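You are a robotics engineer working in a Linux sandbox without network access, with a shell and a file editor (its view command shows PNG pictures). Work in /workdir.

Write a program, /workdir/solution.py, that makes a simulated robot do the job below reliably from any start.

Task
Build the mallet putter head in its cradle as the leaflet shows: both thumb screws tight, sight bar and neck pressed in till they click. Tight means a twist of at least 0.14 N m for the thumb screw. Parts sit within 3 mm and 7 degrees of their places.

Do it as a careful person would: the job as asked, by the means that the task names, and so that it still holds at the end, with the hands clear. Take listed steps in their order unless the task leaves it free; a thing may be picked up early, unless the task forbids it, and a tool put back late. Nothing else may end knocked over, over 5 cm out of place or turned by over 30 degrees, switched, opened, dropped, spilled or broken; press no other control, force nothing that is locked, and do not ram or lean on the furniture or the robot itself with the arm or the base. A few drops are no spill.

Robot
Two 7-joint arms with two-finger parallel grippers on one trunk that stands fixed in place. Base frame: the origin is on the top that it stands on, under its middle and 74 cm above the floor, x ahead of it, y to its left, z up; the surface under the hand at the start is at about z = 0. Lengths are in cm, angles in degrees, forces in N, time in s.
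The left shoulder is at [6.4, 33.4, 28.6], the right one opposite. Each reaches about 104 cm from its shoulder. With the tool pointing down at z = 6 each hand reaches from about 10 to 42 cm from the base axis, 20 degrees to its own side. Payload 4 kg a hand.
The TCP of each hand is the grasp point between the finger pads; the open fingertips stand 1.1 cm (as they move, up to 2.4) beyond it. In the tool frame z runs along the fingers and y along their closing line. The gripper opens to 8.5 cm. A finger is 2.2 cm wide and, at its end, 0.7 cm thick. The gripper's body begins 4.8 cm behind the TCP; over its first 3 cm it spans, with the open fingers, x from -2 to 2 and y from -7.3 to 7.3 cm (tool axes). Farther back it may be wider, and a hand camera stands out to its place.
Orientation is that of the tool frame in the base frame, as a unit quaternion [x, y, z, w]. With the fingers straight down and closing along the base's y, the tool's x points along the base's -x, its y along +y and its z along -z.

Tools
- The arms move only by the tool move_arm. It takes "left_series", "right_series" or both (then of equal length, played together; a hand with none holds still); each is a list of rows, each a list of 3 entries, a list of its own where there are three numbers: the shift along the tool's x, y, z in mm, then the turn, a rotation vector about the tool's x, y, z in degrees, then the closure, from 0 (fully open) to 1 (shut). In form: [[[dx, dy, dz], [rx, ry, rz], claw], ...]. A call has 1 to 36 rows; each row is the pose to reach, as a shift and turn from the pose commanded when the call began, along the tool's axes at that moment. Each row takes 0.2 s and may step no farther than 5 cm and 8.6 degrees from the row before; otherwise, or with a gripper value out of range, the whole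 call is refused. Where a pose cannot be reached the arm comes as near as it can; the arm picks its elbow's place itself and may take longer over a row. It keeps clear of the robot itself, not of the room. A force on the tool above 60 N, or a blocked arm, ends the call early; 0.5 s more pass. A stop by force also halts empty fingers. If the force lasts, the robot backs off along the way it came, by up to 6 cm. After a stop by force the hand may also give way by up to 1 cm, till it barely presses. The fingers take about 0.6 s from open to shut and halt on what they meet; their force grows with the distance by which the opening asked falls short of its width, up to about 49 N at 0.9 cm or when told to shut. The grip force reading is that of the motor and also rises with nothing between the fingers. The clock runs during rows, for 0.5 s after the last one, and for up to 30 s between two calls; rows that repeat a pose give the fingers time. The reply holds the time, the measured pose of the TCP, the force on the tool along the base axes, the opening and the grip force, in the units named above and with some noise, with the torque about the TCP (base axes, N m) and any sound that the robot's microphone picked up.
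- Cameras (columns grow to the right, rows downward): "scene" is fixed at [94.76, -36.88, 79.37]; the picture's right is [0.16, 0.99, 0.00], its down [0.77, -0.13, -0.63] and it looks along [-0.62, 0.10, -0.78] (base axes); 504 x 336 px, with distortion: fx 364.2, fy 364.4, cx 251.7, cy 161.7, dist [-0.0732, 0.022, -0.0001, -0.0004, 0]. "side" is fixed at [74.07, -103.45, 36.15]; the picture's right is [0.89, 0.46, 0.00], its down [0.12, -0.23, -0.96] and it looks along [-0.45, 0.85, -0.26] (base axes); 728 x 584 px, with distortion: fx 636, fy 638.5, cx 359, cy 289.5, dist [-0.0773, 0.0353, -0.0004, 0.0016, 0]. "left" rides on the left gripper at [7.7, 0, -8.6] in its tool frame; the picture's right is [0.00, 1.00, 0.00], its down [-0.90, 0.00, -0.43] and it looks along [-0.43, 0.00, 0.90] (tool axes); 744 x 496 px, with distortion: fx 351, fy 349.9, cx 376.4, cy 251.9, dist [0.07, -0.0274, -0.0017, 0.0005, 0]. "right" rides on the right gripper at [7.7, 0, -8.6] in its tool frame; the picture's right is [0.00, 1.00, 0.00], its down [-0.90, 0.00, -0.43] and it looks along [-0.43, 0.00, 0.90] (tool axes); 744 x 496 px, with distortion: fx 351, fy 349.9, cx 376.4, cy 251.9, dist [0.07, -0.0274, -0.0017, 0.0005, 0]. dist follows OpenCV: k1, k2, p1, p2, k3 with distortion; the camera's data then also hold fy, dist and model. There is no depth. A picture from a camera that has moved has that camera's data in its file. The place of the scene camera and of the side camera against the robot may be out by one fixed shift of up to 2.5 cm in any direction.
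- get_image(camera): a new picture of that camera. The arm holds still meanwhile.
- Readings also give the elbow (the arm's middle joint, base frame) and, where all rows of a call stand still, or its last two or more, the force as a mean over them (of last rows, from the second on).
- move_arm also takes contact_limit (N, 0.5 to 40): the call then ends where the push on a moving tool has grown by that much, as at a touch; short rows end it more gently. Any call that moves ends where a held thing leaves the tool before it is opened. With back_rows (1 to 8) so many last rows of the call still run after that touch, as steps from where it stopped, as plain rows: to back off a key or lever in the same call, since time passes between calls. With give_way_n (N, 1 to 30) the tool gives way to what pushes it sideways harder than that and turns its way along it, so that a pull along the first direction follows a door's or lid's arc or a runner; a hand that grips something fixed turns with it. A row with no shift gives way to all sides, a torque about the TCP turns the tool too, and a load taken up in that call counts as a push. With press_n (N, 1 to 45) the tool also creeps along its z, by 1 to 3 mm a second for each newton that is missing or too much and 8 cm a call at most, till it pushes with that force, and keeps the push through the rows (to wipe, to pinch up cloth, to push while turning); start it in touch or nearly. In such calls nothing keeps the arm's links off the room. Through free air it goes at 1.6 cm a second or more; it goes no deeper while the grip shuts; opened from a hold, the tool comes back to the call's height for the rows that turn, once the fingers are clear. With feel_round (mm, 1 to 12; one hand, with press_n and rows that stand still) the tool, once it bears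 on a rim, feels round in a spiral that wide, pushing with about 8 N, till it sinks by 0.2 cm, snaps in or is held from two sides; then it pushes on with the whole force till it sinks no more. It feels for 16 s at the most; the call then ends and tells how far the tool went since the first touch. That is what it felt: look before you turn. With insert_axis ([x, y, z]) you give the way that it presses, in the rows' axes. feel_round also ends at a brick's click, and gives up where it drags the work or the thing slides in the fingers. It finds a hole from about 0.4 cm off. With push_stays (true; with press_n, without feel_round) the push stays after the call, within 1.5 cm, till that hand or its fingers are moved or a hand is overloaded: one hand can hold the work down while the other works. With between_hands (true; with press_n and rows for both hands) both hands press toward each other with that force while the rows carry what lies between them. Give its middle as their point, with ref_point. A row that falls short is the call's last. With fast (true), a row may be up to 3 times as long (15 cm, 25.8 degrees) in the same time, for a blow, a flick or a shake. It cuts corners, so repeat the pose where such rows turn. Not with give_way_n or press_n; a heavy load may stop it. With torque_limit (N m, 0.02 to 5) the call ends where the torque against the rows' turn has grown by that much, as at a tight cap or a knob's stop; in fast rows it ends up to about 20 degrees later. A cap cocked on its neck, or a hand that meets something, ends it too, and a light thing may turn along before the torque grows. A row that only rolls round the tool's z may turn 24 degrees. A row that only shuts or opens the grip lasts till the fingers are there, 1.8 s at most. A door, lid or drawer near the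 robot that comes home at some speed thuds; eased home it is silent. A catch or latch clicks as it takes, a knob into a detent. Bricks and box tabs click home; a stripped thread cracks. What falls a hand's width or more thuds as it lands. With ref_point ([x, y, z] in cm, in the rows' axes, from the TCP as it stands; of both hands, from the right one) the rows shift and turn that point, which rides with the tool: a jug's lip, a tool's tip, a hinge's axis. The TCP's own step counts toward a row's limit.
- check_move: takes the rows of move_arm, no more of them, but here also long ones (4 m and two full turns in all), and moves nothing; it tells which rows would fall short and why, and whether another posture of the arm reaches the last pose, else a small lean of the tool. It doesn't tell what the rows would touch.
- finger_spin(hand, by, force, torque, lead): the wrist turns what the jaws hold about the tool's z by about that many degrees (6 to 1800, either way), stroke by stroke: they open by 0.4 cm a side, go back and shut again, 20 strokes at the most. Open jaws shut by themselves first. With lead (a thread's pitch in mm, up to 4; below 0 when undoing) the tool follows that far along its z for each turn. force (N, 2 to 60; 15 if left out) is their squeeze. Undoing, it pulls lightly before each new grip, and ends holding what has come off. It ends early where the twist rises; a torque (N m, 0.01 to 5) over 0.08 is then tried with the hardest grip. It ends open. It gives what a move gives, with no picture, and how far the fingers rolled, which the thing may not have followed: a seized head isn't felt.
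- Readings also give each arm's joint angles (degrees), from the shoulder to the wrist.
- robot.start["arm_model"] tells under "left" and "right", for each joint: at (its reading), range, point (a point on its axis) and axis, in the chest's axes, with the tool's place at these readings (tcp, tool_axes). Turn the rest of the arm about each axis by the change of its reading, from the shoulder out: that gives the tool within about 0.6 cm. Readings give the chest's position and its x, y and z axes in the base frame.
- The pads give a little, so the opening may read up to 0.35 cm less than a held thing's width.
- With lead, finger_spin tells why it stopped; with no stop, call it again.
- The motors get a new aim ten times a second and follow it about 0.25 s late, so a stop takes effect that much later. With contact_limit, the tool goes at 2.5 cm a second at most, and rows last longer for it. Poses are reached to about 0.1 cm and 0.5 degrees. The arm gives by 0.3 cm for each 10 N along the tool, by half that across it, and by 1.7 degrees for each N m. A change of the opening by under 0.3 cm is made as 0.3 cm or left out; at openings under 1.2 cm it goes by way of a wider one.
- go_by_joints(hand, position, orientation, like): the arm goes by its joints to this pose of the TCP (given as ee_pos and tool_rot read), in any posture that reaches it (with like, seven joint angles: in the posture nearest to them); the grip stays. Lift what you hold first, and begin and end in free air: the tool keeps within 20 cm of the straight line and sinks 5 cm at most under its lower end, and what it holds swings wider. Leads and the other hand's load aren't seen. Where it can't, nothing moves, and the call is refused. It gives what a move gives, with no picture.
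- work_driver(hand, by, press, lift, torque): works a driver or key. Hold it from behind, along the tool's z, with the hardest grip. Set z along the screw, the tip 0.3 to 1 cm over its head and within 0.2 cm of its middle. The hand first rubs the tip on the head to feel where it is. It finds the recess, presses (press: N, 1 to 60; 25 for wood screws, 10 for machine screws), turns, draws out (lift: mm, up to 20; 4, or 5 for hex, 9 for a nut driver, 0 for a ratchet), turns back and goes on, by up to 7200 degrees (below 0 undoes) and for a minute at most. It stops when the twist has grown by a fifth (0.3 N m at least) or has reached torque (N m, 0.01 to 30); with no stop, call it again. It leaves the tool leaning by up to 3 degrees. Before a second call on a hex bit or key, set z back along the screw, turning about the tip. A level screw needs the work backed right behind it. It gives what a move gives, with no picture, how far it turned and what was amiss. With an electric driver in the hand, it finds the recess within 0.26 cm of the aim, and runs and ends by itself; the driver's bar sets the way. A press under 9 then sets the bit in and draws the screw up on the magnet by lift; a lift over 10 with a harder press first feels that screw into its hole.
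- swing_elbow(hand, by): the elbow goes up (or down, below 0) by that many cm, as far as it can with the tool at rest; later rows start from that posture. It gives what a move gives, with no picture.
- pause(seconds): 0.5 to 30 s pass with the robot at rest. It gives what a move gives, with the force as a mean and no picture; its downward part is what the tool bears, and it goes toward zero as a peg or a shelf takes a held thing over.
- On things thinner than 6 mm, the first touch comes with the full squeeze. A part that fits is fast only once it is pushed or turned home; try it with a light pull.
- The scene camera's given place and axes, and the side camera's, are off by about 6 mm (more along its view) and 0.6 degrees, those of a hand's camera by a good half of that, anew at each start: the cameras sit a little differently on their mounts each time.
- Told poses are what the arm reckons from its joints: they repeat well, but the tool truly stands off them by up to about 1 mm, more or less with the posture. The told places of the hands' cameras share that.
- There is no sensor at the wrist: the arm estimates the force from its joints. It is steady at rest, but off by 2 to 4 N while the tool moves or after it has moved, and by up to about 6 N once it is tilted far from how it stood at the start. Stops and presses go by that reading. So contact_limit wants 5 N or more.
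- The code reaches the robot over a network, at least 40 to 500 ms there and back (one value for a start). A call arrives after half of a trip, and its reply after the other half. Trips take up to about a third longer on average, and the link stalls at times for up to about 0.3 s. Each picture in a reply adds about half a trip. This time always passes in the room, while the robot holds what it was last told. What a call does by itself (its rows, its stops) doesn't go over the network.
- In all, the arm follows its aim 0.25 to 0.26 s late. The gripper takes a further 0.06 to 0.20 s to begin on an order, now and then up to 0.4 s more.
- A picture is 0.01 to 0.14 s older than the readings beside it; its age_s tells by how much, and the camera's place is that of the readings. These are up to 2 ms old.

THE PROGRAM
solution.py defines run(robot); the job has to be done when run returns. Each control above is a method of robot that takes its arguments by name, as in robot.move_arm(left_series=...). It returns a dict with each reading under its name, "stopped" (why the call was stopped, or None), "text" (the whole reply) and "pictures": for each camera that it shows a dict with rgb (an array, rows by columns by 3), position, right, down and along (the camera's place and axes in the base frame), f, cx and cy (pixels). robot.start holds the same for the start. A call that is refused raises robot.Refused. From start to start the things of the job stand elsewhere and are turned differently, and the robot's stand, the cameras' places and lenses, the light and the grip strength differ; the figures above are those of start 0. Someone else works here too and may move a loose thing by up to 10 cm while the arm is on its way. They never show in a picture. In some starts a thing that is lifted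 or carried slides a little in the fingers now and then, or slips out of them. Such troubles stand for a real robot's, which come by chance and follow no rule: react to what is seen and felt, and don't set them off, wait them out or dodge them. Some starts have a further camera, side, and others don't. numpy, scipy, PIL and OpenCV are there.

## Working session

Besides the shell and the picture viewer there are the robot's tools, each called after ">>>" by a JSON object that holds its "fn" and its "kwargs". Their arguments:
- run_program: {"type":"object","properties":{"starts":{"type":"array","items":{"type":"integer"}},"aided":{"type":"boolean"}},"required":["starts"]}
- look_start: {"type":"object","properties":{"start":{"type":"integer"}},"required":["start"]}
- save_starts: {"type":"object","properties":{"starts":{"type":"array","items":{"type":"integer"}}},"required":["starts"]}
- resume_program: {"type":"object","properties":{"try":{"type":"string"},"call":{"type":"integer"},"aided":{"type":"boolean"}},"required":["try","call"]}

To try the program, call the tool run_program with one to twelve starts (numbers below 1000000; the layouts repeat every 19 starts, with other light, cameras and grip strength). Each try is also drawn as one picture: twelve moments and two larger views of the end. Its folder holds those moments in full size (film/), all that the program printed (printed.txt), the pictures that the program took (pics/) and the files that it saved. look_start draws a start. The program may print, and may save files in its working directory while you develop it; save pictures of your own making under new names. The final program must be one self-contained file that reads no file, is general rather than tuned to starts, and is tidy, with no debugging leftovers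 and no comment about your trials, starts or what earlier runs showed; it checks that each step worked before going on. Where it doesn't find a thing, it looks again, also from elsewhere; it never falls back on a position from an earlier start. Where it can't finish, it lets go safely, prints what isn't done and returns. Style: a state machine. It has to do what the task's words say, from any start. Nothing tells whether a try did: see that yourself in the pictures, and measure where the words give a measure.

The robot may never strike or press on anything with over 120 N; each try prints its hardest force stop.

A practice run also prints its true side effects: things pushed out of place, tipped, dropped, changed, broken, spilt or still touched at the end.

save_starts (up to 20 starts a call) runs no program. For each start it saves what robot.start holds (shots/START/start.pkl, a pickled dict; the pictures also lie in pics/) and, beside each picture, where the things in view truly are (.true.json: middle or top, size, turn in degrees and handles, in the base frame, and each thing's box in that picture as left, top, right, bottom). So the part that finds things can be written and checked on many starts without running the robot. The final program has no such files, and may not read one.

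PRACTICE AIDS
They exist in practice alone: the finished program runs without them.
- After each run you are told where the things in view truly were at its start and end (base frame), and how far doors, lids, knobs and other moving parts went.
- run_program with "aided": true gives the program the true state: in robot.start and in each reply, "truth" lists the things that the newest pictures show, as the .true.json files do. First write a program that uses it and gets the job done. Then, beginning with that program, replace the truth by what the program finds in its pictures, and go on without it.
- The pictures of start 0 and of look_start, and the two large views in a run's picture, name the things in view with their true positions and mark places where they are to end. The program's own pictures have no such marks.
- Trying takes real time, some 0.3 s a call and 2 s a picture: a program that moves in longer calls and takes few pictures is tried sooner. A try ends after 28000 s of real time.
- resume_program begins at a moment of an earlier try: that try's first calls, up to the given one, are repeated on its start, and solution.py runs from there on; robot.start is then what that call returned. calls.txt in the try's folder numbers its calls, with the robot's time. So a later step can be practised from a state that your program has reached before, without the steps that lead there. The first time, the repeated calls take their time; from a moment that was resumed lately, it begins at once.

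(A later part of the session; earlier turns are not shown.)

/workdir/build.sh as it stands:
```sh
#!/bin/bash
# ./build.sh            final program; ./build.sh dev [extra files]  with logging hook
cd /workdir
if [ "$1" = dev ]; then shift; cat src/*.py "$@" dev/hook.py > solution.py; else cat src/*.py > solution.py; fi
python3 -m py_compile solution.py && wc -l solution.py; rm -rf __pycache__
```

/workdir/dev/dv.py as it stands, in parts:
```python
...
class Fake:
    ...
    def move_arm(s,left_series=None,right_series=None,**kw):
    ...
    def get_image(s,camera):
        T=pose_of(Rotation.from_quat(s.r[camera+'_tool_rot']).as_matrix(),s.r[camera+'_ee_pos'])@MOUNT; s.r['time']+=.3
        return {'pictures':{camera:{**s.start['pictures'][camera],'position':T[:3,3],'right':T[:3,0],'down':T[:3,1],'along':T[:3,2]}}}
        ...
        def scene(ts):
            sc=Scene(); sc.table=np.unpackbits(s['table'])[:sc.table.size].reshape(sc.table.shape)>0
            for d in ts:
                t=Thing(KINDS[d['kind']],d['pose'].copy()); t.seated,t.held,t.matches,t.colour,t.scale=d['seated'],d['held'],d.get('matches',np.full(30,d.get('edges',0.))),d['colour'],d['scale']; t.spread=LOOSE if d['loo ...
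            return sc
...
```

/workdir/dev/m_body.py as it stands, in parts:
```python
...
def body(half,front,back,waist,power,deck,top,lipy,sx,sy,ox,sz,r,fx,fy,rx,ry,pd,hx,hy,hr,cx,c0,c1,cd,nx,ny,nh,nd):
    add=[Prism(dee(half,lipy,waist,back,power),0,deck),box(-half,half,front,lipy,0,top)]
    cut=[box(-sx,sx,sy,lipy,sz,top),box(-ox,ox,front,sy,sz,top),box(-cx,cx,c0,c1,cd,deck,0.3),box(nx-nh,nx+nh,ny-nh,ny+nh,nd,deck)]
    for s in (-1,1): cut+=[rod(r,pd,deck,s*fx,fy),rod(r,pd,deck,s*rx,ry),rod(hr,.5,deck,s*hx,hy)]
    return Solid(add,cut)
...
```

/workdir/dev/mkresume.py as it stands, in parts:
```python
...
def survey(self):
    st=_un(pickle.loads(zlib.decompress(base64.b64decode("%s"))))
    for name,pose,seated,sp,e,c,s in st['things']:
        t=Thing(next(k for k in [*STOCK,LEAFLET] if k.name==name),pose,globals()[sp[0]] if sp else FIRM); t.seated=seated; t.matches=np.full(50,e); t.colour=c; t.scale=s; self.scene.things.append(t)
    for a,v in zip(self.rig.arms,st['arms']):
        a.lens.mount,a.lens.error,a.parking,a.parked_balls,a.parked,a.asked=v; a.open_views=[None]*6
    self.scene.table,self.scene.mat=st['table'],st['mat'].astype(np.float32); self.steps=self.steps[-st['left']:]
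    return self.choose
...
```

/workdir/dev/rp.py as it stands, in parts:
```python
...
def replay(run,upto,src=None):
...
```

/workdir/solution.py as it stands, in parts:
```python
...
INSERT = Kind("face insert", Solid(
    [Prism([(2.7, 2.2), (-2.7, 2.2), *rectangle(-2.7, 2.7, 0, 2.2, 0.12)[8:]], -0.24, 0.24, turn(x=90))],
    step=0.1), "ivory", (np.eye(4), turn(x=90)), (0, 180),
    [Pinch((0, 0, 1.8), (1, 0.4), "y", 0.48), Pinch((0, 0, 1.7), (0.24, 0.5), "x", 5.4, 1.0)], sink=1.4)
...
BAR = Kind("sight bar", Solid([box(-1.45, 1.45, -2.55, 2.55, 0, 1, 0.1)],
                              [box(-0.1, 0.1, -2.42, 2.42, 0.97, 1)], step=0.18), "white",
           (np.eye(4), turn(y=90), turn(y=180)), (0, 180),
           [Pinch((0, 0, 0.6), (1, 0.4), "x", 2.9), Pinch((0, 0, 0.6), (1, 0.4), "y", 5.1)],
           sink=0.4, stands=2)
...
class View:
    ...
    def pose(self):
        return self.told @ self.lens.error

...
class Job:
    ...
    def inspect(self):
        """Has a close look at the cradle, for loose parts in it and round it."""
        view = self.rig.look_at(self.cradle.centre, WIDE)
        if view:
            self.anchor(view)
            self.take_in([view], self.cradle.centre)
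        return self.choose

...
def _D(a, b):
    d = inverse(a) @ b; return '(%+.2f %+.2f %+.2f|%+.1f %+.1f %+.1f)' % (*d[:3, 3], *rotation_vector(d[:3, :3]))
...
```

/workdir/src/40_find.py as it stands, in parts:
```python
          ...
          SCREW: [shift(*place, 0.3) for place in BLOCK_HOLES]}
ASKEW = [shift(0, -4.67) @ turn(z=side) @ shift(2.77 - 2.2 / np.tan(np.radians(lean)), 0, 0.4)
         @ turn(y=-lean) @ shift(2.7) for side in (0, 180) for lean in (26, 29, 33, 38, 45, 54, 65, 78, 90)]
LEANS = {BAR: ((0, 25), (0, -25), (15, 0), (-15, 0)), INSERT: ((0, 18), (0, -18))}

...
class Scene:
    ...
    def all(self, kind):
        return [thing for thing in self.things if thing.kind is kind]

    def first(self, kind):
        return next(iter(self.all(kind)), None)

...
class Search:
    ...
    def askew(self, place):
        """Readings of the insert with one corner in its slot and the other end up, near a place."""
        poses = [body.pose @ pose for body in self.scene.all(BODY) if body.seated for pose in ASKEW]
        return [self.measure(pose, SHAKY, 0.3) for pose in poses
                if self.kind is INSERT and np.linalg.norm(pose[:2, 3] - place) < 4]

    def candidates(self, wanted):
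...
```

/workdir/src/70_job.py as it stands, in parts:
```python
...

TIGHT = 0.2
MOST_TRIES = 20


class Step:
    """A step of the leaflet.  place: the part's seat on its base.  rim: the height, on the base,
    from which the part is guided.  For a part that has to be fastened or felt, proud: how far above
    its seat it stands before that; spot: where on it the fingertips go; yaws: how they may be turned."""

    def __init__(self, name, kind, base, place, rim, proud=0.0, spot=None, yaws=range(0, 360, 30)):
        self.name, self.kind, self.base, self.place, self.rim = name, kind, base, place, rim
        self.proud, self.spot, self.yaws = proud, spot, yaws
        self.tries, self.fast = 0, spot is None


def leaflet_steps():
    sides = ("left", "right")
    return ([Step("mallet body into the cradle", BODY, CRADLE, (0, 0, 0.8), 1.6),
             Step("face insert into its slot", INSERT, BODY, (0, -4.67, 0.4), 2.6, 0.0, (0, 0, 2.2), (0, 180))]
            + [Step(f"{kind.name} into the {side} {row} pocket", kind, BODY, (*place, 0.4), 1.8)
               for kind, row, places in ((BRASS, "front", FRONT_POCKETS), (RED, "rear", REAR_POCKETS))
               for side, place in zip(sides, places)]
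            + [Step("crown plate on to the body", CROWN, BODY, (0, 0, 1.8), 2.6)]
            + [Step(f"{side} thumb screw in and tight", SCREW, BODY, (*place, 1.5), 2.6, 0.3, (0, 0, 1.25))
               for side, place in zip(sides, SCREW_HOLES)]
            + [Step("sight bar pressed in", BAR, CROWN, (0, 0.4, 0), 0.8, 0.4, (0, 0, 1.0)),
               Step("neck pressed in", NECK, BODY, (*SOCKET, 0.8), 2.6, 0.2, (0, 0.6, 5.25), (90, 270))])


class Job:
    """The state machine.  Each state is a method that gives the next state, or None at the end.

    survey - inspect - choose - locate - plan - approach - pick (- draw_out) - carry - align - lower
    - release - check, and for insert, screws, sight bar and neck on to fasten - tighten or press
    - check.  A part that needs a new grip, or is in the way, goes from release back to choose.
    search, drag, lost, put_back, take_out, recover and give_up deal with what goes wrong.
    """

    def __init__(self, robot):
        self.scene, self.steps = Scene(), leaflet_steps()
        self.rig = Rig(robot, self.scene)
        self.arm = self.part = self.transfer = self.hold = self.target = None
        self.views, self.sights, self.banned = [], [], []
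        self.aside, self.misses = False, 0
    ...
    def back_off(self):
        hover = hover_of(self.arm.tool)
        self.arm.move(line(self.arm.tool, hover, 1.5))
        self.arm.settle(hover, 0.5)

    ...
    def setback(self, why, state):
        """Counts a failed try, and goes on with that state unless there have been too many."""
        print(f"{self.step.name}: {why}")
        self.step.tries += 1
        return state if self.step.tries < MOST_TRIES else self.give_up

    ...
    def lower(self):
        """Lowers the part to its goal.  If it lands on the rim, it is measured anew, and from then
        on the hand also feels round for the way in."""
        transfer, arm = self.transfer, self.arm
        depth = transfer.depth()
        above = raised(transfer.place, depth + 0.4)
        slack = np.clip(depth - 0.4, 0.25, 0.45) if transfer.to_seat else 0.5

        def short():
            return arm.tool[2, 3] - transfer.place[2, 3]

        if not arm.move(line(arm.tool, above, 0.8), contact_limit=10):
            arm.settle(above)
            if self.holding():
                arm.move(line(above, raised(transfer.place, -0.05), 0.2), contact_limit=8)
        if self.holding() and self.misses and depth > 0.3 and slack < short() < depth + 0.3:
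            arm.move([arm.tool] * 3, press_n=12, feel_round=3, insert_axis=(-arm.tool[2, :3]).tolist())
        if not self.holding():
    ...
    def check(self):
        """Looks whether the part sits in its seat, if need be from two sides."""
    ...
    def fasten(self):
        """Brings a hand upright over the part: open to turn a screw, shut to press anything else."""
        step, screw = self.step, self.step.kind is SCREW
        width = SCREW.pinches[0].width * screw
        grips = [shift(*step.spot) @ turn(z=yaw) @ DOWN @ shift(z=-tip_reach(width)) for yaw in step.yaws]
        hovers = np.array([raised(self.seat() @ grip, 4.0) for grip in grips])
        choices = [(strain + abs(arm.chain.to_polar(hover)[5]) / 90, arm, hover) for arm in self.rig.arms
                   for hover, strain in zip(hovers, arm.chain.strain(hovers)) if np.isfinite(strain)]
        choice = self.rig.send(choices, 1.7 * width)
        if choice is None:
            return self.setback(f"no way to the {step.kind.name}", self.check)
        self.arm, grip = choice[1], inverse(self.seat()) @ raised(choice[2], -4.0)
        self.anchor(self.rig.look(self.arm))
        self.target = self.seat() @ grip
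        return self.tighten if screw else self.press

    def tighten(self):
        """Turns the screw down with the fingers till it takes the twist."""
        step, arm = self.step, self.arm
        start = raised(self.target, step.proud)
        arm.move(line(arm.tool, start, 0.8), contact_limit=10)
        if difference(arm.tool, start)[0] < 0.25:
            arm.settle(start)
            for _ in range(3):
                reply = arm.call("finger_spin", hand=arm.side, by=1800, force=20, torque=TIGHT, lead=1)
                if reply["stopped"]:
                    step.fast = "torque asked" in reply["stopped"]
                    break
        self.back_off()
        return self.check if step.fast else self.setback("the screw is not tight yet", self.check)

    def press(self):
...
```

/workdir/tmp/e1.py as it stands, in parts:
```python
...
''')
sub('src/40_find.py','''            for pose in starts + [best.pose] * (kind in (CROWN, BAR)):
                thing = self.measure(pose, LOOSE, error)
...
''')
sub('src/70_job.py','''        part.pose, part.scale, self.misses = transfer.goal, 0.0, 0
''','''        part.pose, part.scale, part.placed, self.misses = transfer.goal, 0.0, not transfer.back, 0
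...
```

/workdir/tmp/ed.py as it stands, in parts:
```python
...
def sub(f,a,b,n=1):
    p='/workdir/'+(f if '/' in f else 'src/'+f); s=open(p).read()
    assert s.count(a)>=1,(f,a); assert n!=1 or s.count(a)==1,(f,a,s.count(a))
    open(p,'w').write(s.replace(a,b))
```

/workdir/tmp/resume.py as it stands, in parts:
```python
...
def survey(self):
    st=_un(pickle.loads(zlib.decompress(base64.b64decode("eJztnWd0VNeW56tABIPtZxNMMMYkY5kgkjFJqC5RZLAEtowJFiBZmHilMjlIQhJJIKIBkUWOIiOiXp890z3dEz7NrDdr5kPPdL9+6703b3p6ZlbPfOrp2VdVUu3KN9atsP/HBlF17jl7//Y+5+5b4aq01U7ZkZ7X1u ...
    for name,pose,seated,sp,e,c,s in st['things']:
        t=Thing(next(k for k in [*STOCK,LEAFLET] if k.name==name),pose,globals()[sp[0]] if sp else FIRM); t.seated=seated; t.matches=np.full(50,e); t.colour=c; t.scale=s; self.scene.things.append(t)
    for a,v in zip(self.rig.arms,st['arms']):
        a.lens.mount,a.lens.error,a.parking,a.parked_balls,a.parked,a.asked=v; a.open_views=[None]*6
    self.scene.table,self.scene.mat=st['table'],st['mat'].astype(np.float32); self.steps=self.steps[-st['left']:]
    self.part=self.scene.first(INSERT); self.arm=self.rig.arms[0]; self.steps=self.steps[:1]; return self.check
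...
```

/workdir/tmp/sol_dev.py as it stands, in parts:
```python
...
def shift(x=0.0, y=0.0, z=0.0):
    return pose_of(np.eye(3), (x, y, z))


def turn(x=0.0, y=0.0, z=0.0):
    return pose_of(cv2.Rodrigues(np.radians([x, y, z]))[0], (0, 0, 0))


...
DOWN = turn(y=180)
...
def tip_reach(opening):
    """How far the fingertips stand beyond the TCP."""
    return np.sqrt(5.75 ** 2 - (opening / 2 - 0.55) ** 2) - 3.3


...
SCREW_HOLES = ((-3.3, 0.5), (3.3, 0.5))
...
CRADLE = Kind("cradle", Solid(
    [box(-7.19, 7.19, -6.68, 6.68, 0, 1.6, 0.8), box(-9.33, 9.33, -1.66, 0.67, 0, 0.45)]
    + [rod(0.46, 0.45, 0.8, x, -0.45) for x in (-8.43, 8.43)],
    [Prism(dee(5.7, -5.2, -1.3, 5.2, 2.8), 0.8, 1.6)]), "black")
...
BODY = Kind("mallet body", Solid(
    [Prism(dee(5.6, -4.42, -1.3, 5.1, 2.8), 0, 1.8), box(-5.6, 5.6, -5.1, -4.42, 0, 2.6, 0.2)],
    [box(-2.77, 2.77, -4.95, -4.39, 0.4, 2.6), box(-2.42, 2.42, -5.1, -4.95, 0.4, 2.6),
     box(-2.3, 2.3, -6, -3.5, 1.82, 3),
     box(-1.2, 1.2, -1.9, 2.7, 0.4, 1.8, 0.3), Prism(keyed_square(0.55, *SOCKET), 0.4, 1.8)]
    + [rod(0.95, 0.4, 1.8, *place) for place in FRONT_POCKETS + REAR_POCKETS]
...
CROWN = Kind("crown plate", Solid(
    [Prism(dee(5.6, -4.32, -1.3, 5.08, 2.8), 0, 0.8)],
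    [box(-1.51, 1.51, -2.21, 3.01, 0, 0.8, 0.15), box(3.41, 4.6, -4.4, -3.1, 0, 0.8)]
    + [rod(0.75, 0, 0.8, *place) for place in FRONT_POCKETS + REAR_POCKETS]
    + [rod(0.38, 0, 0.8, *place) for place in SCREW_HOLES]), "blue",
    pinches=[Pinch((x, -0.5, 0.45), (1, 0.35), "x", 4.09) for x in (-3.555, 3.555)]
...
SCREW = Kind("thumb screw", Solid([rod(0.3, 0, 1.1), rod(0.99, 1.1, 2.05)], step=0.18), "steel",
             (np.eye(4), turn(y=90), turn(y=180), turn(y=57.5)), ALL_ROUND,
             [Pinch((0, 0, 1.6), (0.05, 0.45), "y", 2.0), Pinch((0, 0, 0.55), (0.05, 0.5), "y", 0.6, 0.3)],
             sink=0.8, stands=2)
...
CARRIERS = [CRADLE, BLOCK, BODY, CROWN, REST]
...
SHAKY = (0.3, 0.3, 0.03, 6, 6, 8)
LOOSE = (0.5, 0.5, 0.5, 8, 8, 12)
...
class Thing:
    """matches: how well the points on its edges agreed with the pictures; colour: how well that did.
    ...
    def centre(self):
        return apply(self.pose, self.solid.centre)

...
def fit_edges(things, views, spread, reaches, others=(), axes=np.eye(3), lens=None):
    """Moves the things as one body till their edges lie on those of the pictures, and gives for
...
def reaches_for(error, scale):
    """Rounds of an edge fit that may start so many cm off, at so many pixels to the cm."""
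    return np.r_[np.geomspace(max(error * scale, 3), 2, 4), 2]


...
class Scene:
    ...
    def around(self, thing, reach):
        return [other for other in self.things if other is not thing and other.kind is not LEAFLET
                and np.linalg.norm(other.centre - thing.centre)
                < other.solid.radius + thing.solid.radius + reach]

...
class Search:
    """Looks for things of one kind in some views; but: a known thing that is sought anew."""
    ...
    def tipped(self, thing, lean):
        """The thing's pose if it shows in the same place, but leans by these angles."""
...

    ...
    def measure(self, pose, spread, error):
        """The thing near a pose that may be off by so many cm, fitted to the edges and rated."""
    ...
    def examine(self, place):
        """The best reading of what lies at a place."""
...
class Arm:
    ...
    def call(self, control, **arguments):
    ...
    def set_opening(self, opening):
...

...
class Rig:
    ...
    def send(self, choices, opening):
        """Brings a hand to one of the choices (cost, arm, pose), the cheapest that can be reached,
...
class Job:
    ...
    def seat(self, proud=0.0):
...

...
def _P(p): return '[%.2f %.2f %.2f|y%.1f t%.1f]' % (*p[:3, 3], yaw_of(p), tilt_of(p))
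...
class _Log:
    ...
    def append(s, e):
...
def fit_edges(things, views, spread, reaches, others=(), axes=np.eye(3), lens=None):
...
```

```bash
cd /workdir && cat > tmp/e2.py <<'EOF'
import sys; sys.path.insert(0,'tmp')
from ed import sub
J='src/70_job.py'
sub(J,'''TIGHT = 0.2
''','''TIGHT = 0.2
LEAST_TURN = 720
''')
sub(J,'''    its seat it stands before that; spot: where on it the fingertips go; yaws: how they may be turned."""

    def __init__(self, name, kind, base, place, rim, proud=0.0, spot=None, yaws=range(0, 360, 30)):
        self.name, self.kind, self.base, self.place, self.rim = name, kind, base, place, rim
        self.proud, self.spot, self.yaws = proud, spot, yaws
        self.tries, self.fast = 0, spot is None
''','''    its seat it stands before that; spot: where on it the fingertips go; yaws: how they may be turned;
    span: how far apart they are."""

    def __init__(self, name, kind, base, place, rim, proud=0.0, spot=None, yaws=(90, 270), span=0.0):
        self.name, self.kind, self.base, self.place, self.rim = name, kind, base, place, rim
        self.proud, self.spot, self.yaws, self.span = proud, spot, yaws, span
        self.tries, self.turned, self.fast = 0, 0.0, spot is None
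''')
sub(J,'''BODY, CRADLE, (0, 0, 0.8), 1.6),''','''BODY, CRADLE, (0, 0, 0.8), 1.6, 0.0, (0, 0.4, 1.8), span=4.0),''')
sub(J,'''CROWN, BODY, (0, 0, 1.8), 2.6)]''','''CROWN, BODY, (0, 0.03, 1.8), 2.6, 0.0, (0, 0.4, 0.8), span=4.0)]''')
sub(J,'''SCREW, BODY, (*place, 1.5), 2.6, 0.3, (0, 0, 1.25))
               for side, place in zip(sides, SCREW_HOLES)]''','''SCREW, BODY, (*place, 1.5), 2.6, 0.3, (0, 0, 1.25),
                    range(0, 360, 30), 2.0) for side, place in zip(sides, SCREW_HOLES)]''')
sub(J,'''0.8, 0.4, (0, 0, 1.0)),''','''0.8, 0.4, (0, 0, 1.0), range(0, 360, 30)),''')
sub(J,'''(0, 0.6, 5.25), (90, 270))])''','''(0, 0.6, 5.25))])''')
sub(J,'''    - release - check, and for insert, screws, sight bar and neck on to fasten - tighten or press
    - check.  A part''','''    - release - check, and for all but the weights on to fasten - tighten or press - check.
    A part''')
sub(J,'''        """Brings a hand upright over the part: open to turn a screw, shut to press anything else."""
        step, screw = self.step, self.step.kind is SCREW
        width = SCREW.pinches[0].width * screw
        grips = [shift(*step.spot) @ turn(z=yaw) @ DOWN @ shift(z=-tip_reach(width)) for yaw in step.yaws]''','''        """Brings a hand upright over the part, to turn it if it is a screw and else to press on it."""
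        step, screw = self.step, self.step.kind is SCREW
        grips = [shift(*step.spot) @ turn(z=yaw) @ DOWN @ shift(z=-tip_reach(step.span)) for yaw in step.yaws]''')
sub(J,'self.rig.send(choices, 1.7 * width)','self.rig.send(choices, step.span + 1.4 * screw)')
sub(J,'''        """Turns the screw down with the fingers till it takes the twist."""
''','''        """Turns the screw down its thread with the fingers till it takes the twist."""
''')
sub(J,'''                if reply["stopped"]:
                    step.fast = "torque asked" in reply["stopped"]
                    break
        self.back_off()
        return self.check if step.fast else self.setback("the screw is not tight yet", self.check)
''','''                step.turned += reply.get("fingers rolled", 0.0)
                if reply["stopped"]:
                    step.fast = "torque asked" in reply["stopped"]
                    break
        if step.fast and step.turned < LEAST_TURN:
            return self.loosen
        self.back_off()
        return self.check if step.fast else self.setback("the screw is not tight yet", self.check)

    def loosen(self):
        """Turns back a screw that has bound before it was down, to be put in afresh."""
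        step, arm = self.step, self.arm
        arm.call("finger_spin", hand=arm.side, by=-step.turned - 180, force=20, torque=2 * TIGHT, lead=-1)
        arm.set_opening(arm.asked)
        self.back_off()
        step.fast, step.turned = False, 0.0
        return self.setback("the screw binds before it is down", self.take_out)
''')
sub(J,'''        slack = np.clip(depth - 0.4, 0.25, 0.45) if transfer.to_seat else 0.5
''','''        slack = np.clip(depth - 0.4, 0.25, 0.45) if transfer.to_seat else 0.5
        if transfer.to_seat and self.part.kind in CARRIERS and not self.misses:
            slack = 0.18
''')
sub(J,'''        """Lowers the part to its goal.  If it lands on the rim, it is measured anew, and from then
        on the hand also feels round for the way in."""''','''        """Lowers the part to its goal.  If it lands on the rim, it is measured anew, and from then
        on the hand also feels round for the way in.  A wide part that catches there tips in the
        fingers, so that the hand stops only a little short."""''')
sub(J,'search, drag, lost, put_back, take_out, recover and give_up','search, drag, lost, put_back, loosen, take_out, recover and give_up')
EOF
python3 tmp/e2.py && grep -n "Done: red weight into the right\|Done: crown" runs/024_start110/trace.txt && export OMP_NUM_THREADS=1 OPENBLAS_NUM_THREADS=1 && time python3 dev/mkresume.py 024_start110 396 && cp tmp/resume.py tmp/resume110.py
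```

```text
295:>> Done: red weight into the right rear pocket
388:>> Done: crown plate on to the body
0 setbacks:  
 crown plate on to the body: no way with the crown plate like this
real	1m30.212s
user	1m28.785s
sys	0m1.384s
```

```bash
cd /workdir && sed "s/self.steps=self.steps\[-st\['left'\]:\]/self.steps=self.steps[-st['left']-1:]; self.part=self.scene.first(CROWN); self.part.seated=False; self.arm=self.rig.arms[1]/; s/return self.choose/return self.check/" tmp/resume110.py > tmp/resB.py && ./build.sh dev tmp/resB.py && cat >> solution.py <<'EOF'
_STOP = lambda job, name: job.step.kind is BAR
EOF
```

```text
2708 solution.py
```

>>> {"fn": "resume_program", "kwargs": {"try": "024_start110", "call": 396}}

```text
start 110: the program ran to its end; ended at 933 s after 203 calls; force stops 0; side effects: none; picture: runs/026_start110/film.png
truly, at the start (base frame, cm): mallet body middle [21.3, -9.9, 1.3], turned -144.0 degrees; face insert middle [47.1, -36.4, 1.3], turned -31.0 degrees; brass weight middle [38.0, -17.5, 1.9], turned -134.0 degrees; brass weight middle [35.1, -35.7, 1.1], turned 33.0 degrees; red weight middle [34.4, -19.3, 1.9], turned 61.0 degrees; red weight middle [26.4, -17.8, 1.1], turned 127.0 degrees; crown plate middle [18.8, 20.6, 0.4], turned 120.0 degrees; thumb screw middle [17.5, -22.8, 1.0], turned 158.0 degrees; thumb screw middle [38.5, -30.5, 1.0], turned -90.0 degrees; sight bar middle [42.7, -23.5, 2.1], turned 161.0 degrees; putter neck middle [55.3, -28.7, 1.1], turned 148.0 degrees; leaflet middle [58.8, -4.0, 13.3], turned -52.0 degrees; parts block middle [49.3, -42.4, 0.7], turned -31.0 degrees
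truly, at the end (base frame, cm): mallet body middle [35.7, -20.9, 2.1], turned -45.0 degrees; face insert middle [32.4, -24.3, 2.3], turned -45.0 degrees; brass weight middle [31.5, -19.4, 2.3], turned -123.0 degrees; brass weight middle [37.3, -25.1, 2.3], turned 34.0 degrees; red weight middle [39.8, -21.1, 2.3], turned 57.0 degrees; red weight middle [35.4, -16.8, 2.3], turned 124.0 degrees; crown plate middle [36.0, -20.6, 3.0], turned -44.0 degrees; thumb screw middle [33.7, -18.3, 3.3], turned 154.0 degrees; thumb screw middle [38.4, -22.9, 3.3], turned -152.0 degrees; sight bar middle [33.1, -2.7, 0.5], turned -180.0 degrees; putter neck middle [55.3, -28.7, 1.1], turned 148.0 degrees; leaflet middle [58.8, -4.0, 13.3], turned -52.0 degrees; parts block middle [49.3, -42.4, 0.7], turned -31.0 degrees; ferrules carton middle [33.2, 40.3, 2.8], turned -48.0 degrees; crown rest middle [13.0, 5.2, 0.5], turned -45.0 degrees; lead tape carton middle [21.9, 50.2, 2.8], turned -41.0 degrees
1 setbacks: it stands 0.4 cm too high 
 crown plate on to the body: it stands 0.4 cm too high
calls 203 peak MB 218
```

```bash
cd /workdir && sed 's/stops so far: [0-9]*//' runs/026_start110/trace.txt | cut -c1-170 | grep -v "move_arm {} \|pic$" | head -50; ./build.sh dev tmp/resume110.py && cat >> solution.py <<'EOF'
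_STOP = lambda job, name: job.step.kind is BAR or job.step.tries > 8
EOF
```

```text
SURVEY t=516
CHECK t=516
   fit anchor cradle 0.71 (+0.02 +0.02 +0.02|+0.0 -0.0 +0.1)
   fit anchor mallet body 0.73 (-0.01 -0.00 +0.00|-0.0 +0.0 +0.1)
   seat crown plate 0.57/0.86 (+0.03 -0.00 +0.01|-0.4 -0.2 +0.3)
   bears 0.63
FASTEN t=517
   fit anchor cradle 0.54 (-0.06 -0.10 +0.08|-0.0 +0.0 +0.0)
   fit anchor mallet body 0.47 (+0.02 +0.00 +0.00|-0.0 -0.0 -0.1)
    target z 5.68
PRESS t=523
   #9 move_arm {'contact_limit': 10} z6.30 F [1.1, 0.4, 0.6] o 4.0  
   #13 move_arm {'contact_limit': 8} z6.12 F [0.1, 1.0, 1.9] o 4.0 STOP  stopped in row 3 (right hand): the force on the tool changed by as much as was asked; the command
>> crown plate on to the body: it stands 0.4 cm too high
CHECK t=530
   fit anchor cradle 0.54 (-0.03 -0.03 +0.02|+0.0 -0.0 +0.0)
   fit anchor mallet body 0.48 (+0.00 -0.00 +0.00|-0.0 +0.0 +0.0)
   seat crown plate 0.46/0.80 (+0.01 -0.01 +0.00|+0.1 +0.1 +0.5)
   bears 0.55
   #20 swing_elbow {'hand': 'right', 'by': 30} z14.43 F [1.2, -0.1, 0.0] o 8.52  
   fit anchor cradle 0.56 (+0.05 -0.02 -0.02|+0.0 -0.0 -0.2)
   fit anchor mallet body 0.59 (+0.00 -0.01 +0.00|-0.0 -0.0 -0.2)
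   seat crown plate 0.51/0.76 (+0.01 -0.02 +0.02|-0.1 -0.2 -0.4)
   bears 0.52
FASTEN t=538
   fit anchor cradle 0.53 (-0.05 +0.05 +0.02|-0.0 -0.0 +0.2)
   fit anchor mallet body 0.47 (+0.01 +0.01 +0.00|-0.0 +0.0 -0.0)
    target z 5.70
PRESS t=542
   #25 move_arm {'contact_limit': 10} z6.31 F [0.6, -0.7, 0.9] o 3.96  
   #29 move_arm {'contact_limit': 8} z6.12 F [1.0, -1.0, 1.8] o 4.0 STOP  stopped in row 3 (right hand): the force on the tool changed by as much as was asked; the comman
>> crown plate on to the body: it stands 0.4 cm too high
TAKE_OUT t=550
LOCATE t=550
    crown plate [35.26 -21.00 2.61|y-47.1 t0.0] 0.33/0.77 s14 
PLAN t=559
    right w4.1 seat=False cost 5.8 n1 pick [33. 16.  5.  0.  0. 27.] place [ 63.  -4.   2.   0.   0. -86.] [72.70 -38.02 0.00|y180.0 t0.0]
APPROACH t=559
PICK t=566
   #43 move_arm {'contact_limit': 15} z7.03 F [0.6, 0.7, 0.8] o 6.08  
   #44 move_arm {'contact_limit': 10} z5.02 F [0.5, 0.5, 0.9] o 6.08  
   fit fit crown plate 0.19 (+0.09 -0.02 -0.01|+0.9 -0.5 -0.2)
CARRY t=576
ALIGN t=582
   follow n347 firm 79.5 slid 145.3 (+0.16 -0.01 -0.22|-0.8 -5.1 +0.1)
    place z 2.48
LOWER t=582
   #57 move_arm {'contact_limit': 10} z2.91 F [0.0, -0.1, -1.5] o 4.12  
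   #61 move_arm {'contact_limit': 8} z2.40 F [1.2, 0.8, 0.2] o 4.12  
RELEASE t=588
2708 solution.py
```

>>> {"fn": "resume_program", "kwargs": {"try": "024_start110", "call": 396}}

```text
start 110: the program ran to its end; ended at 803 s after 96 calls; force stops 0; side effects: none; picture: runs/027_start110/film.png
truly, at the start (base frame, cm): mallet body middle [21.3, -9.9, 1.3], turned -144.0 degrees; face insert middle [47.1, -36.4, 1.3], turned -31.0 degrees; brass weight middle [38.0, -17.5, 1.9], turned -134.0 degrees; brass weight middle [35.1, -35.7, 1.1], turned 33.0 degrees; red weight middle [34.4, -19.3, 1.9], turned 61.0 degrees; red weight middle [26.4, -17.8, 1.1], turned 127.0 degrees; crown plate middle [18.8, 20.6, 0.4], turned 120.0 degrees; thumb screw middle [17.5, -22.8, 1.0], turned 158.0 degrees; thumb screw middle [38.5, -30.5, 1.0], turned -90.0 degrees; sight bar middle [42.7, -23.5, 2.1], turned 161.0 degrees; putter neck middle [55.3, -28.7, 1.1], turned 148.0 degrees; leaflet middle [58.8, -4.0, 13.3], turned -52.0 degrees; parts block middle [49.3, -42.4, 0.7], turned -31.0 degrees
truly, at the end (base frame, cm): mallet body middle [35.7, -20.9, 2.1], turned -44.0 degrees; face insert middle [32.4, -24.3, 2.3], turned -44.0 degrees; brass weight middle [31.5, -19.3, 2.3], turned -140.0 degrees; brass weight middle [37.3, -25.0, 2.3], turned 35.0 degrees; red weight middle [39.8, -21.1, 2.3], turned 54.0 degrees; red weight middle [35.4, -16.7, 2.3], turned 118.0 degrees; crown plate middle [35.9, -20.6, 3.0], turned -44.0 degrees; thumb screw middle [38.4, -22.9, 3.3], turned 153.0 degrees; thumb screw middle [33.7, -18.3, 3.3], turned -72.0 degrees; sight bar middle [33.1, -2.7, 0.5], turned -180.0 degrees; putter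 neck middle [55.3, -28.7, 1.1], turned 148.0 degrees; parts block middle [49.3, -42.4, 0.7], turned -31.0 degrees; leaflet middle [58.8, -4.0, 13.3], turned -52.0 degrees; ferrules carton middle [33.2, 40.3, 2.8], turned -48.0 degrees; crown rest middle [13.0, 5.2, 0.5], turned -45.0 degrees; lead tape carton middle [21.9, 50.2, 2.8], turned -41.0 degrees
-1 setbacks:  
 
calls 96 peak MB 209
```

```bash
cd /workdir && export OMP_NUM_THREADS=1 OPENBLAS_NUM_THREADS=1 && (python3 dev/mkresume.py 024_start110 433 && cp tmp/resume.py tmp/resume110b.py) & cd /workdir && export OMP_NUM_THREADS=1 OPENBLAS_NUM_THREADS=1 && grep -n "pic$\|LOCATE\|APPROACH" runs/026_start110/trace.txt | head -12 && cat > tmp/t1.py <<'EOF'
import sys; sys.path.insert(0,'dev')
from rp import *
G,job=replay('026_start110',42); globals().update({k:v for k,v in G.items() if not k.startswith('__') and k!='print'})
part=job.part; print(len(job.views), part.placed)
S=Search(job.scene,CROWN,job.views,part)
def sh(t): print(_P(t.pose),'%.2f/%.2f m%.3f'%(t.edges,t.colour,t.merit))
sh(S.measure(job.seat(),SHAKY,0.4)); sh(S.measure(job.seat(),LOOSE,0.4)); t=S.examine(part.centre[:2]); sh(t)
for lean in ((5,0),(-5,0),(0,5),(0,-5)):
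    p=S.tipped(t,lean); print(lean,_P(p),end=' '); sh(S.measure(p,LOOSE,0.9))
for sp in (LOOSE,):
    th=Thing(CROWN,job.seat()); m=fit_edges([th],job.views,sp,reaches_for(0.5,14),[o for o in job.scene.around(th,0.5) if o is not part]); print(_P(th.pose),m.mean())
EOF
python3 tmp/t1.py; wait
```

```text
4:   #3 pic
12:   #8 pic
26:   #17 pic
33:   #21 pic
40:   #24 pic
53:LOCATE t=550
55:   #33 pic
57:   #36 pic
61:APPROACH t=559
65:   #42 pic
73:   #49 pic
80:   #56 pic
1 setbacks: it stands 0.4 cm too high 
 crown plate on to the body: it stands 0.4 cm too high
2 False
[35.46 -20.85 2.68|y-45.0 t2.7] 0.48/0.83 m1.946
[36.03 -21.16 3.56|y-44.2 t4.0] 0.26/0.73 m1.668
[35.36 -20.95 2.60|y-45.6 t0.0] 0.42/0.77 m1.885
(5, 0) [36.13 -21.37 3.60|y-45.6 t5.0] [36.08 -21.20 3.61|y-46.0 t3.7] 0.34/0.67 m1.764
(-5, 0) [36.10 -21.43 3.70|y-45.6 t5.0] [36.04 -21.35 3.72|y-44.2 t4.4] 0.32/0.64 m1.724
(0, 5) [36.21 -21.44 3.81|y-45.6 t5.0] [36.17 -21.33 3.58|y-47.1 t4.1] 0.31/0.61 m1.701
(0, -5) [36.25 -21.49 3.80|y-45.6 t5.0] [36.19 -21.30 3.79|y-46.4 t4.4] 0.31/0.63 m1.705
0 setbacks:  
 crown plate on to the body: no way with the crown plate like thisTraceback (most recent call last):
  File "/workdir/tmp/t1.py", line 11, in <module>
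    th=Thing(CROWN,job.seat()); m=fit_edges([th],job.views,sp,reaches_for(0.5,14),[o for o in job.scene.around(th,0.5) if o is not part]); print(_P(th.pose),m.mean())
                                  ~~~~~~~~~^^^^^^^^^^^^^^^^^^^^^^^^^^^^^^^^^^^^^^^^^^^^^^^^^^^^^^^^^^^^^^^^^^^^^^^^^^^^^^^^^^^^^^^^^^^^^^
  File "/workdir/runs/026_start110/solution.py", line 2648, in fit_edges
    import sys; who = sys._getframe(1).f_code.co_name; who2 = sys._getframe(2).f_code.co_name
                                                              ~~~~~~~~~~~~~^^^
ValueError: call stack is not deep enough
```

```bash
cd /workdir && cp tmp/resume.py tmp/resume110b.py; cat > tmp/e3.py <<'EOF'
import sys; sys.path.insert(0,'tmp')
from ed import sub
F='src/40_find.py'
sub(F,'''ASKEW = [shift(0, -4.67) @ turn(z=side) @ shift(2.77 - 2.2 / np.tan(np.radians(lean)), 0, 0.4)
         @ turn(y=-lean) @ shift(2.7) for side in (0, 180) for lean in (26, 29, 33, 38, 45, 54, 65, 78, 90)]
''','''ASKEW = {INSERT: [shift(0, -4.67) @ turn(z=side) @ shift(2.77 - 2.2 / np.tan(np.radians(lean)), 0, 0.4)
                  @ turn(y=-lean) @ shift(2.7) for side in (0, 180) for lean in (26, 29, 33, 38, 45, 54, 65, 78, 90)],
         CROWN: [shift(z=2.2) @ turn(*lean) for lean in ((5, 0), (-5, 0), (0, 4), (0, -4))]}
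''')
sub(F,'''        """Readings of the insert with one corner in its slot and the other end up, near a place."""
        poses = [body.pose @ pose for body in self.scene.all(BODY) if body.seated for pose in ASKEW]
        return [self.measure(pose, SHAKY, 0.3) for pose in poses
                if self.kind is INSERT and np.linalg.norm(pose[:2, 3] - place) < 4]
''','''        """Readings, near a place, of a part with one end in its seat on the body and the other up."""
        poses = [body.pose @ pose for body in self.scene.all(BODY) if body.seated for pose in ASKEW.get(self.kind, ())]
        return [self.measure(pose, SHAKY, 0.3) for pose in poses if np.linalg.norm(pose[:2, 3] - place) < 4]
''')
EOF
python3 tmp/e3.py; export OMP_NUM_THREADS=1 OPENBLAS_NUM_THREADS=1; cat > tmp/t1.py <<'EOF'
import sys; sys.path.insert(0,'dev')
from rp import *
G,job=replay('026_start110',42); globals().update({k:v for k,v in G.items() if not k.startswith('__') and k!='print'})
part=job.part
S=Search(job.scene,CROWN,job.views,part)
def sh(t): print(_P(t.pose),'%.2f/%.2f m%.3f'%(t.edges,t.colour,t.merit), _D(job.seat(),t.pose))
for lean in ((5,0),(-5,0),(0,4),(0,-4)):
    sh(S.measure(job.scene.first(BODY).pose@shift(z=2.2)@turn(*lean),SHAKY,0.3))
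EOF
python3 tmp/t1.py
sed "s/self.steps=self.steps\[-st\['left'\]:\]/self.steps=self.steps[-st['left']:]; self.part=[t for t in self.scene.all(SCREW) if t.seated][0]; self.arm=self.rig.arms[1]; self.step.turned=147/; s/return self.choose/return self.loosen/" tmp/resume110b.py > tmp/resC.py && ./build.sh dev tmp/resC.py && cat >> solution.py <<'EOF'
_STOP = lambda job, name: job.step.kind is BAR or job.step.tries > 8
EOF
```

```text
1 setbacks: it stands 0.4 cm too high 
 crown plate on to the body: it stands 0.4 cm too high
[35.58 -20.86 3.05|y-44.9 t3.4] 0.38/0.76 m1.854 (+0.02 -0.05 +0.42|+3.3 +0.9 -0.2)
[35.56 -20.86 3.03|y-44.9 t4.2] 0.82/0.90 m2.239 (+0.01 -0.07 +0.39|-3.6 -2.2 -0.2)
[35.57 -20.86 3.04|y-44.9 t4.1] 0.79/0.91 m2.217 (+0.02 -0.06 +0.40|-3.5 -2.0 -0.1)
[35.56 -20.86 3.04|y-44.9 t4.2] 0.82/0.91 m2.242 (+0.01 -0.06 +0.40|-3.6 -2.2 -0.2)
2708 solution.py
```

>>> {"fn": "resume_program", "kwargs": {"try": "024_start110", "call": 434}}

```text
start 110: the program ran to its end; ended at 1068 s after 208 calls; force stops 0; side effects: none; picture: runs/028_start110/film.png
truly, at the start (base frame, cm): mallet body middle [21.3, -9.9, 1.3], turned -144.0 degrees; face insert middle [47.1, -36.4, 1.3], turned -31.0 degrees; brass weight middle [38.0, -17.5, 1.9], turned -134.0 degrees; brass weight middle [35.1, -35.7, 1.1], turned 33.0 degrees; red weight middle [34.4, -19.3, 1.9], turned 61.0 degrees; red weight middle [26.4, -17.8, 1.1], turned 127.0 degrees; crown plate middle [18.8, 20.6, 0.4], turned 120.0 degrees; thumb screw middle [17.5, -22.8, 1.0], turned 158.0 degrees; thumb screw middle [38.5, -30.5, 1.0], turned -90.0 degrees; sight bar middle [42.7, -23.5, 2.1], turned 161.0 degrees; putter neck middle [55.3, -28.7, 1.1],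 turned 148.0 degrees; leaflet middle [58.8, -4.0, 13.3], turned -52.0 degrees; parts block middle [49.3, -42.4, 0.7], turned -31.0 degrees
truly, at the end (base frame, cm): mallet body middle [35.7, -20.9, 2.1], turned -44.0 degrees; face insert middle [32.4, -24.3, 2.3], turned -44.0 degrees; brass weight middle [31.5, -19.4, 2.3], turned -134.0 degrees; brass weight middle [37.4, -25.1, 2.3], turned 38.0 degrees; red weight middle [39.9, -21.1, 2.3], turned 58.0 degrees; red weight middle [35.4, -16.8, 2.3], turned 126.0 degrees; crown plate middle [35.9, -20.7, 3.0], turned -44.0 degrees; thumb screw middle [38.4, -22.9, 3.3], turned 157.0 degrees; thumb screw middle [33.7, -18.3, 3.3], turned 33.0 degrees; sight bar middle [33.1, -2.7, 0.5], turned -180.0 degrees; putter neck middle [55.3, -28.7, 1.1], turned 148.0 degrees; leaflet middle [58.8, -4.0, 13.3], turned -52.0 degrees; parts block middle [49.3, -42.4, 0.7], turned -31.0 degrees; ferrules carton middle [33.2, 40.3, 2.8], turned -48.0 degrees; crown rest middle [13.0, 5.2, 0.5], turned -45.0 degrees; lead tape carton middle [21.9, 50.2, 2.8], turned -41.0 degrees
1 setbacks: the screw binds before it is down 
 right thumb screw in and tight: the thumb screw slipped out of the fingers
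calls 208 peak MB 262
```

```bash
cd /workdir && sed 's/stops so far: [0-9]*//' runs/028_start110/trace.txt | cut -c1-230 | grep "^[A-Z>]\|spin\|thumb screw \[" | tr '\n' ';' | cut -c1-3800; ./build.sh dev; rm -rf tmp/src_v9; cp -r src tmp/src_v9
```

```text
SURVEY t=573;LOOSEN t=573;   #1 finger_spin {'hand': 'right', 'by': -327, 'force': 20, 'torque': 0.4, 'lead': -1} z6.78 F [-0.4, -0.7, -1.3] o 1.96 STOP  fingers rolled: -310.0 strokes: 2 stopped: it has come off its thread and is still held;>> left thumb screw in and tight: the screw binds before it is down;TAKE_OUT t=588;LOCATE t=588;    thumb screw [33.62 -18.07 2.61|y-45.0 t2.4] 0.77/0.80 s18 ;PLAN t=610;APPROACH t=610;PICK t=628;CARRY t=636;ALIGN t=637;LOWER t=637;RELEASE t=642;CHOOSE t=645;LOCATE t=645;    thumb screw [40.83 -6.95 -0.00|y-46.9 t0.0] 0.88/0.83 s18 ;PLAN t=651;APPROACH t=651;PICK t=660;CARRY t=670;ALIGN t=672;LOWER t=672;RELEASE t=678;CHECK t=680;FASTEN t=682;TIGHTEN t=687;   #79 finger_spin {'hand': 'right', 'by': 1800, 'force': 20, 'torque': 0.2, 'lead': 1} z6.12 F [1.3, -0.2, 0.3] o 2.92   fingers rolled: 940.0 strokes: 6;   #80 finger_spin {'hand': 'right', 'by': 1800, 'force': 20, 'torque': 0.2, 'lead': 1} z6.08 F [-0.3, -0.9, -0.3] o 2.92 STOP  fingers rolled: 136.0 strokes: 3 stopped: the twist at the wrist rose to the torque asked for;CHECK t=780;>> Done: left thumb screw in and tight;CHOOSE t=782;LOCATE t=782;    thumb screw [17.37 -22.80 -0.00|y-0.0 t0.0] 0.77/0.78 s18 ;PLAN t=794;APPROACH t=794;PICK t=808;CARRY t=817;LOST t=818;>> right thumb screw in and tight: the thumb screw slipped out of the fingers;CHOOSE t=820;SEARCH t=820;CHOOSE t=821;LOCATE t=821;    thumb screw [27.07 -23.60 2.07|y-177.9 t180.0] 0.73/0.74 s18 ;PLAN t=843;APPROACH t=843;PICK t=864;CARRY t=873;ALIGN t=881;LOWER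 t=881;RELEASE t=886;CHOOSE t=888;LOCATE t=888;    thumb screw [41.21 -6.85 1.00|y-132.6 t90.0] 0.59/0.63 s18 ;PLAN t=909;APPROACH t=909;PICK t=930;CARRY t=940;ALIGN t=944;LOWER t=944;ALIGN t=951;LOWER t=951;RELEASE t=957;CHECK t=960;FASTEN t=961;TIGHTEN t=964;   #199 finger_spin {'hand': 'right', 'by': 1800, 'force': 20, 'torque': 0.2, 'lead': 1} z6.15 F [0.0, -0.6, -0.4] o 2.92   fingers rolled: 940.0 strokes: 6;   #200 finger_spin {'hand': 'right', 'by': 1800, 'force': 20, 'torque': 0.2, 'lead': 1} z6.12 F [0.3, -1.6, 0.1] o 2.92 STOP  fingers rolled: 144.0 strokes: 3 stopped: the twist at the wrist rose to the torque asked for;CHECK t=1058;>> Done: right thumb screw in and tight;
2692 solution.py
```

```bash
cd /workdir && grep -l "crack" runs/*/trace.txt; cp solution.py tmp/sol_dev.py && cat > solution.py <<'EOF'
def run(robot):
    def truth():
        r = robot.get_image(camera='right')
        return [t for t in r['truth'] if 'screw' in str(t.get('name'))]
    print(truth()[0])
    def brief():
        return [[v for k, v in t.items() if 'turn' in k or 'yaw' in k or k in ('pos', 'middle', 'centre')] for t in truth()]
    print(brief())
    for tq in (0.03, 0.06, 0.1, 0.14, 0.2, 0.2, 0.25, 0.3, 0.35, 0.4, 0.5, 0.6, 0.8, 1.2):
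        r = robot.finger_spin(hand='right', by=360, force=20, torque=tq, lead=1)
        print(tq, r.get('fingers rolled'), r.get('strokes'), (r['stopped'] or '')[-45:], r.get('heard'), brief())
EOF
```

```text
(no output)
```

>>> {"fn": "resume_program", "kwargs": {"try": "024_start110", "call": 488, "aided": true}}

```text
start 110: the program ran to its end; ended at 1068 s after 30 calls; force stops 0; side effects: none; picture: runs/029_start110/film.png
truly, at the start (base frame, cm): mallet body middle [21.3, -9.9, 1.3], turned -144.0 degrees; face insert middle [47.1, -36.4, 1.3], turned -31.0 degrees; brass weight middle [38.0, -17.5, 1.9], turned -134.0 degrees; brass weight middle [35.1, -35.7, 1.1], turned 33.0 degrees; red weight middle [34.4, -19.3, 1.9], turned 61.0 degrees; red weight middle [26.4, -17.8, 1.1], turned 127.0 degrees; crown plate middle [18.8, 20.6, 0.4], turned 120.0 degrees; thumb screw middle [17.5, -22.8, 1.0], turned 158.0 degrees; thumb screw middle [38.5, -30.5, 1.0], turned -90.0 degrees; sight bar middle [42.7, -23.5, 2.1], turned 161.0 degrees; putter neck middle [55.3, -28.7, 1.1], turned 148.0 degrees; leaflet middle [58.8, -4.0, 13.3], turned -52.0 degrees; parts block middle [49.3, -42.4, 0.7], turned -31.0 degrees
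truly, at the end (base frame, cm): mallet body middle [35.8, -20.9, 2.1], turned -47.0 degrees; face insert middle [32.4, -24.1, 2.3], turned -47.0 degrees; brass weight middle [31.6, -19.1, 2.3], turned -134.0 degrees; brass weight middle [37.3, -25.1, 2.3], turned 34.0 degrees; red weight middle [39.9, -21.2, 2.3], turned 55.0 degrees; red weight middle [35.7, -16.7, 2.3], turned 123.0 degrees; crown plate middle [36.0, -20.6, 3.0], turned -47.0 degrees; thumb screw middle [38.4, -22.9, 3.3], turned 127.0 degrees; thumb screw middle [33.9, -18.1, 3.5], turned 87.0 degrees; sight bar middle [33.1, -2.7, 0.5], turned -180.0 degrees; putter neck middle [55.3, -28.7, 1.1], turned 148.0 degrees; parts block middle [49.3, -42.4, 0.7], turned -31.0 degrees; leaflet middle [58.8, -4.0, 13.3], turned -52.0 degrees; ferrules carton middle [33.2, 40.3, 2.8], turned -48.0 degrees; crown rest middle [13.0, 5.2, 0.5], turned -45.0 degrees; lead tape carton middle [21.9, 50.2, 2.8], turned -41.0 degrees
{'name': 'thumb screw', 'centre': [38.3, -22.8, 3.3], 'size': [2.0, 2.0, 2.0], 'yaw': -62.0, 'tilt': 0, 'foot_top_z': [2.3, 4.3]}
[[[38.3, -22.8, 3.3], -62.0], [[33.7, -18.1, 3.5], 89.0]]
0.03 127.0 5 ist at the wrist rose to the torque asked for None [[[38.4, -22.8, 3.3], 166.0], [[33.7, -18.1, 3.5], 89.0]]
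0.06 2.0 2 ist at the wrist rose to the torque asked for None [[[38.3, -22.8, 3.3], 163.0], [[33.6, -18.2, 3.5], 90.0]]
0.1 2.0 2 ist at the wrist rose to the torque asked for None [[[38.4, -22.8, 3.3], 162.0], [[33.7, -18.2, 3.5], 90.0]]
0.14 2.0 2 ist at the wrist rose to the torque asked for None [[[38.4, -22.9, 3.3], 156.0], [[33.7, -18.3, 3.5], 90.0]]
0.2 2.0 2 ist at the wrist rose to the torque asked for None [[[38.4, -22.9, 3.3], 149.0], [[33.7, -18.3, 3.5], 90.0]]
0.2 2.0 2 ist at the wrist rose to the torque asked for None [[[38.4, -22.9, 3.3], 147.0]]
0.25 9.0 2 ist at the wrist rose to the torque asked for None [[[38.4, -22.9, 3.3], 147.0], [[33.7, -18.3, 3.5], 90.0]]
0.3 20.0 2 ist at the wrist rose to the torque asked for None [[[38.4, -22.9, 3.3], 146.0], [[33.8, -18.2, 3.5], 89.0]]
0.35 18.0 2 ist at the wrist rose to the torque asked for None [[[38.4, -22.9, 3.3], 145.0], [[33.9, -18.1, 3.5], 88.0]]
0.4 343.0 5 ist at the wrist rose to the torque asked for None [[[38.4, -22.9, 3.3], 141.0], [[33.8, -18.2, 3.5], 88.0]]
0.5 281.0 5 ist at the wrist rose to the torque asked for None [[[38.4, -22.9, 3.3], 135.0], [[33.9, -18.1, 3.5], 87.0]]
0.6 360.0 4  None [[[38.4, -22.9, 3.3], 131.0], [[33.9, -18.1, 3.5], 87.0]]
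0.8 360.0 3  None [[[38.4, -22.9, 3.3], 129.0], [[33.9, -18.1, 3.5], 87.0]]
1.2 360.0 6  None [[[38.4, -22.9, 3.3], 127.0], [[33.9, -18.1, 3.5], 87.0]]
```

```bash
cd /workdir && cat > solution.py <<'EOF'
def run(robot):
    def yaws():
        r = robot.get_image(camera='right')
        return [t['yaw'] for t in r['truth'] if t['name'] == 'mallet body' or t['name'] == 'thumb screw' and t['centre'][2] < 3.4]
    r = robot.finger_spin(hand='right', by=115, force=20, torque=0.03, lead=1)
    print(r['fingers rolled'], r['stopped'], yaws())
    robot.move_arm(right_series=[[[0, 0, 0], [0, 0, 0], 1]])
    out = []
    for k in range(26):
        r = robot.move_arm(right_series=[[[0, 0, 0], [0, 0, 1.25], 1], [[0, 0, 0], [0, 0, 2.5], 1]])
        out.append('%s %.2f%s' % (yaws(), r['right_ft_torque'][2], r.get('heard') or ''))
    print('; '.join(out))
EOF
```

```text
(no output)
```

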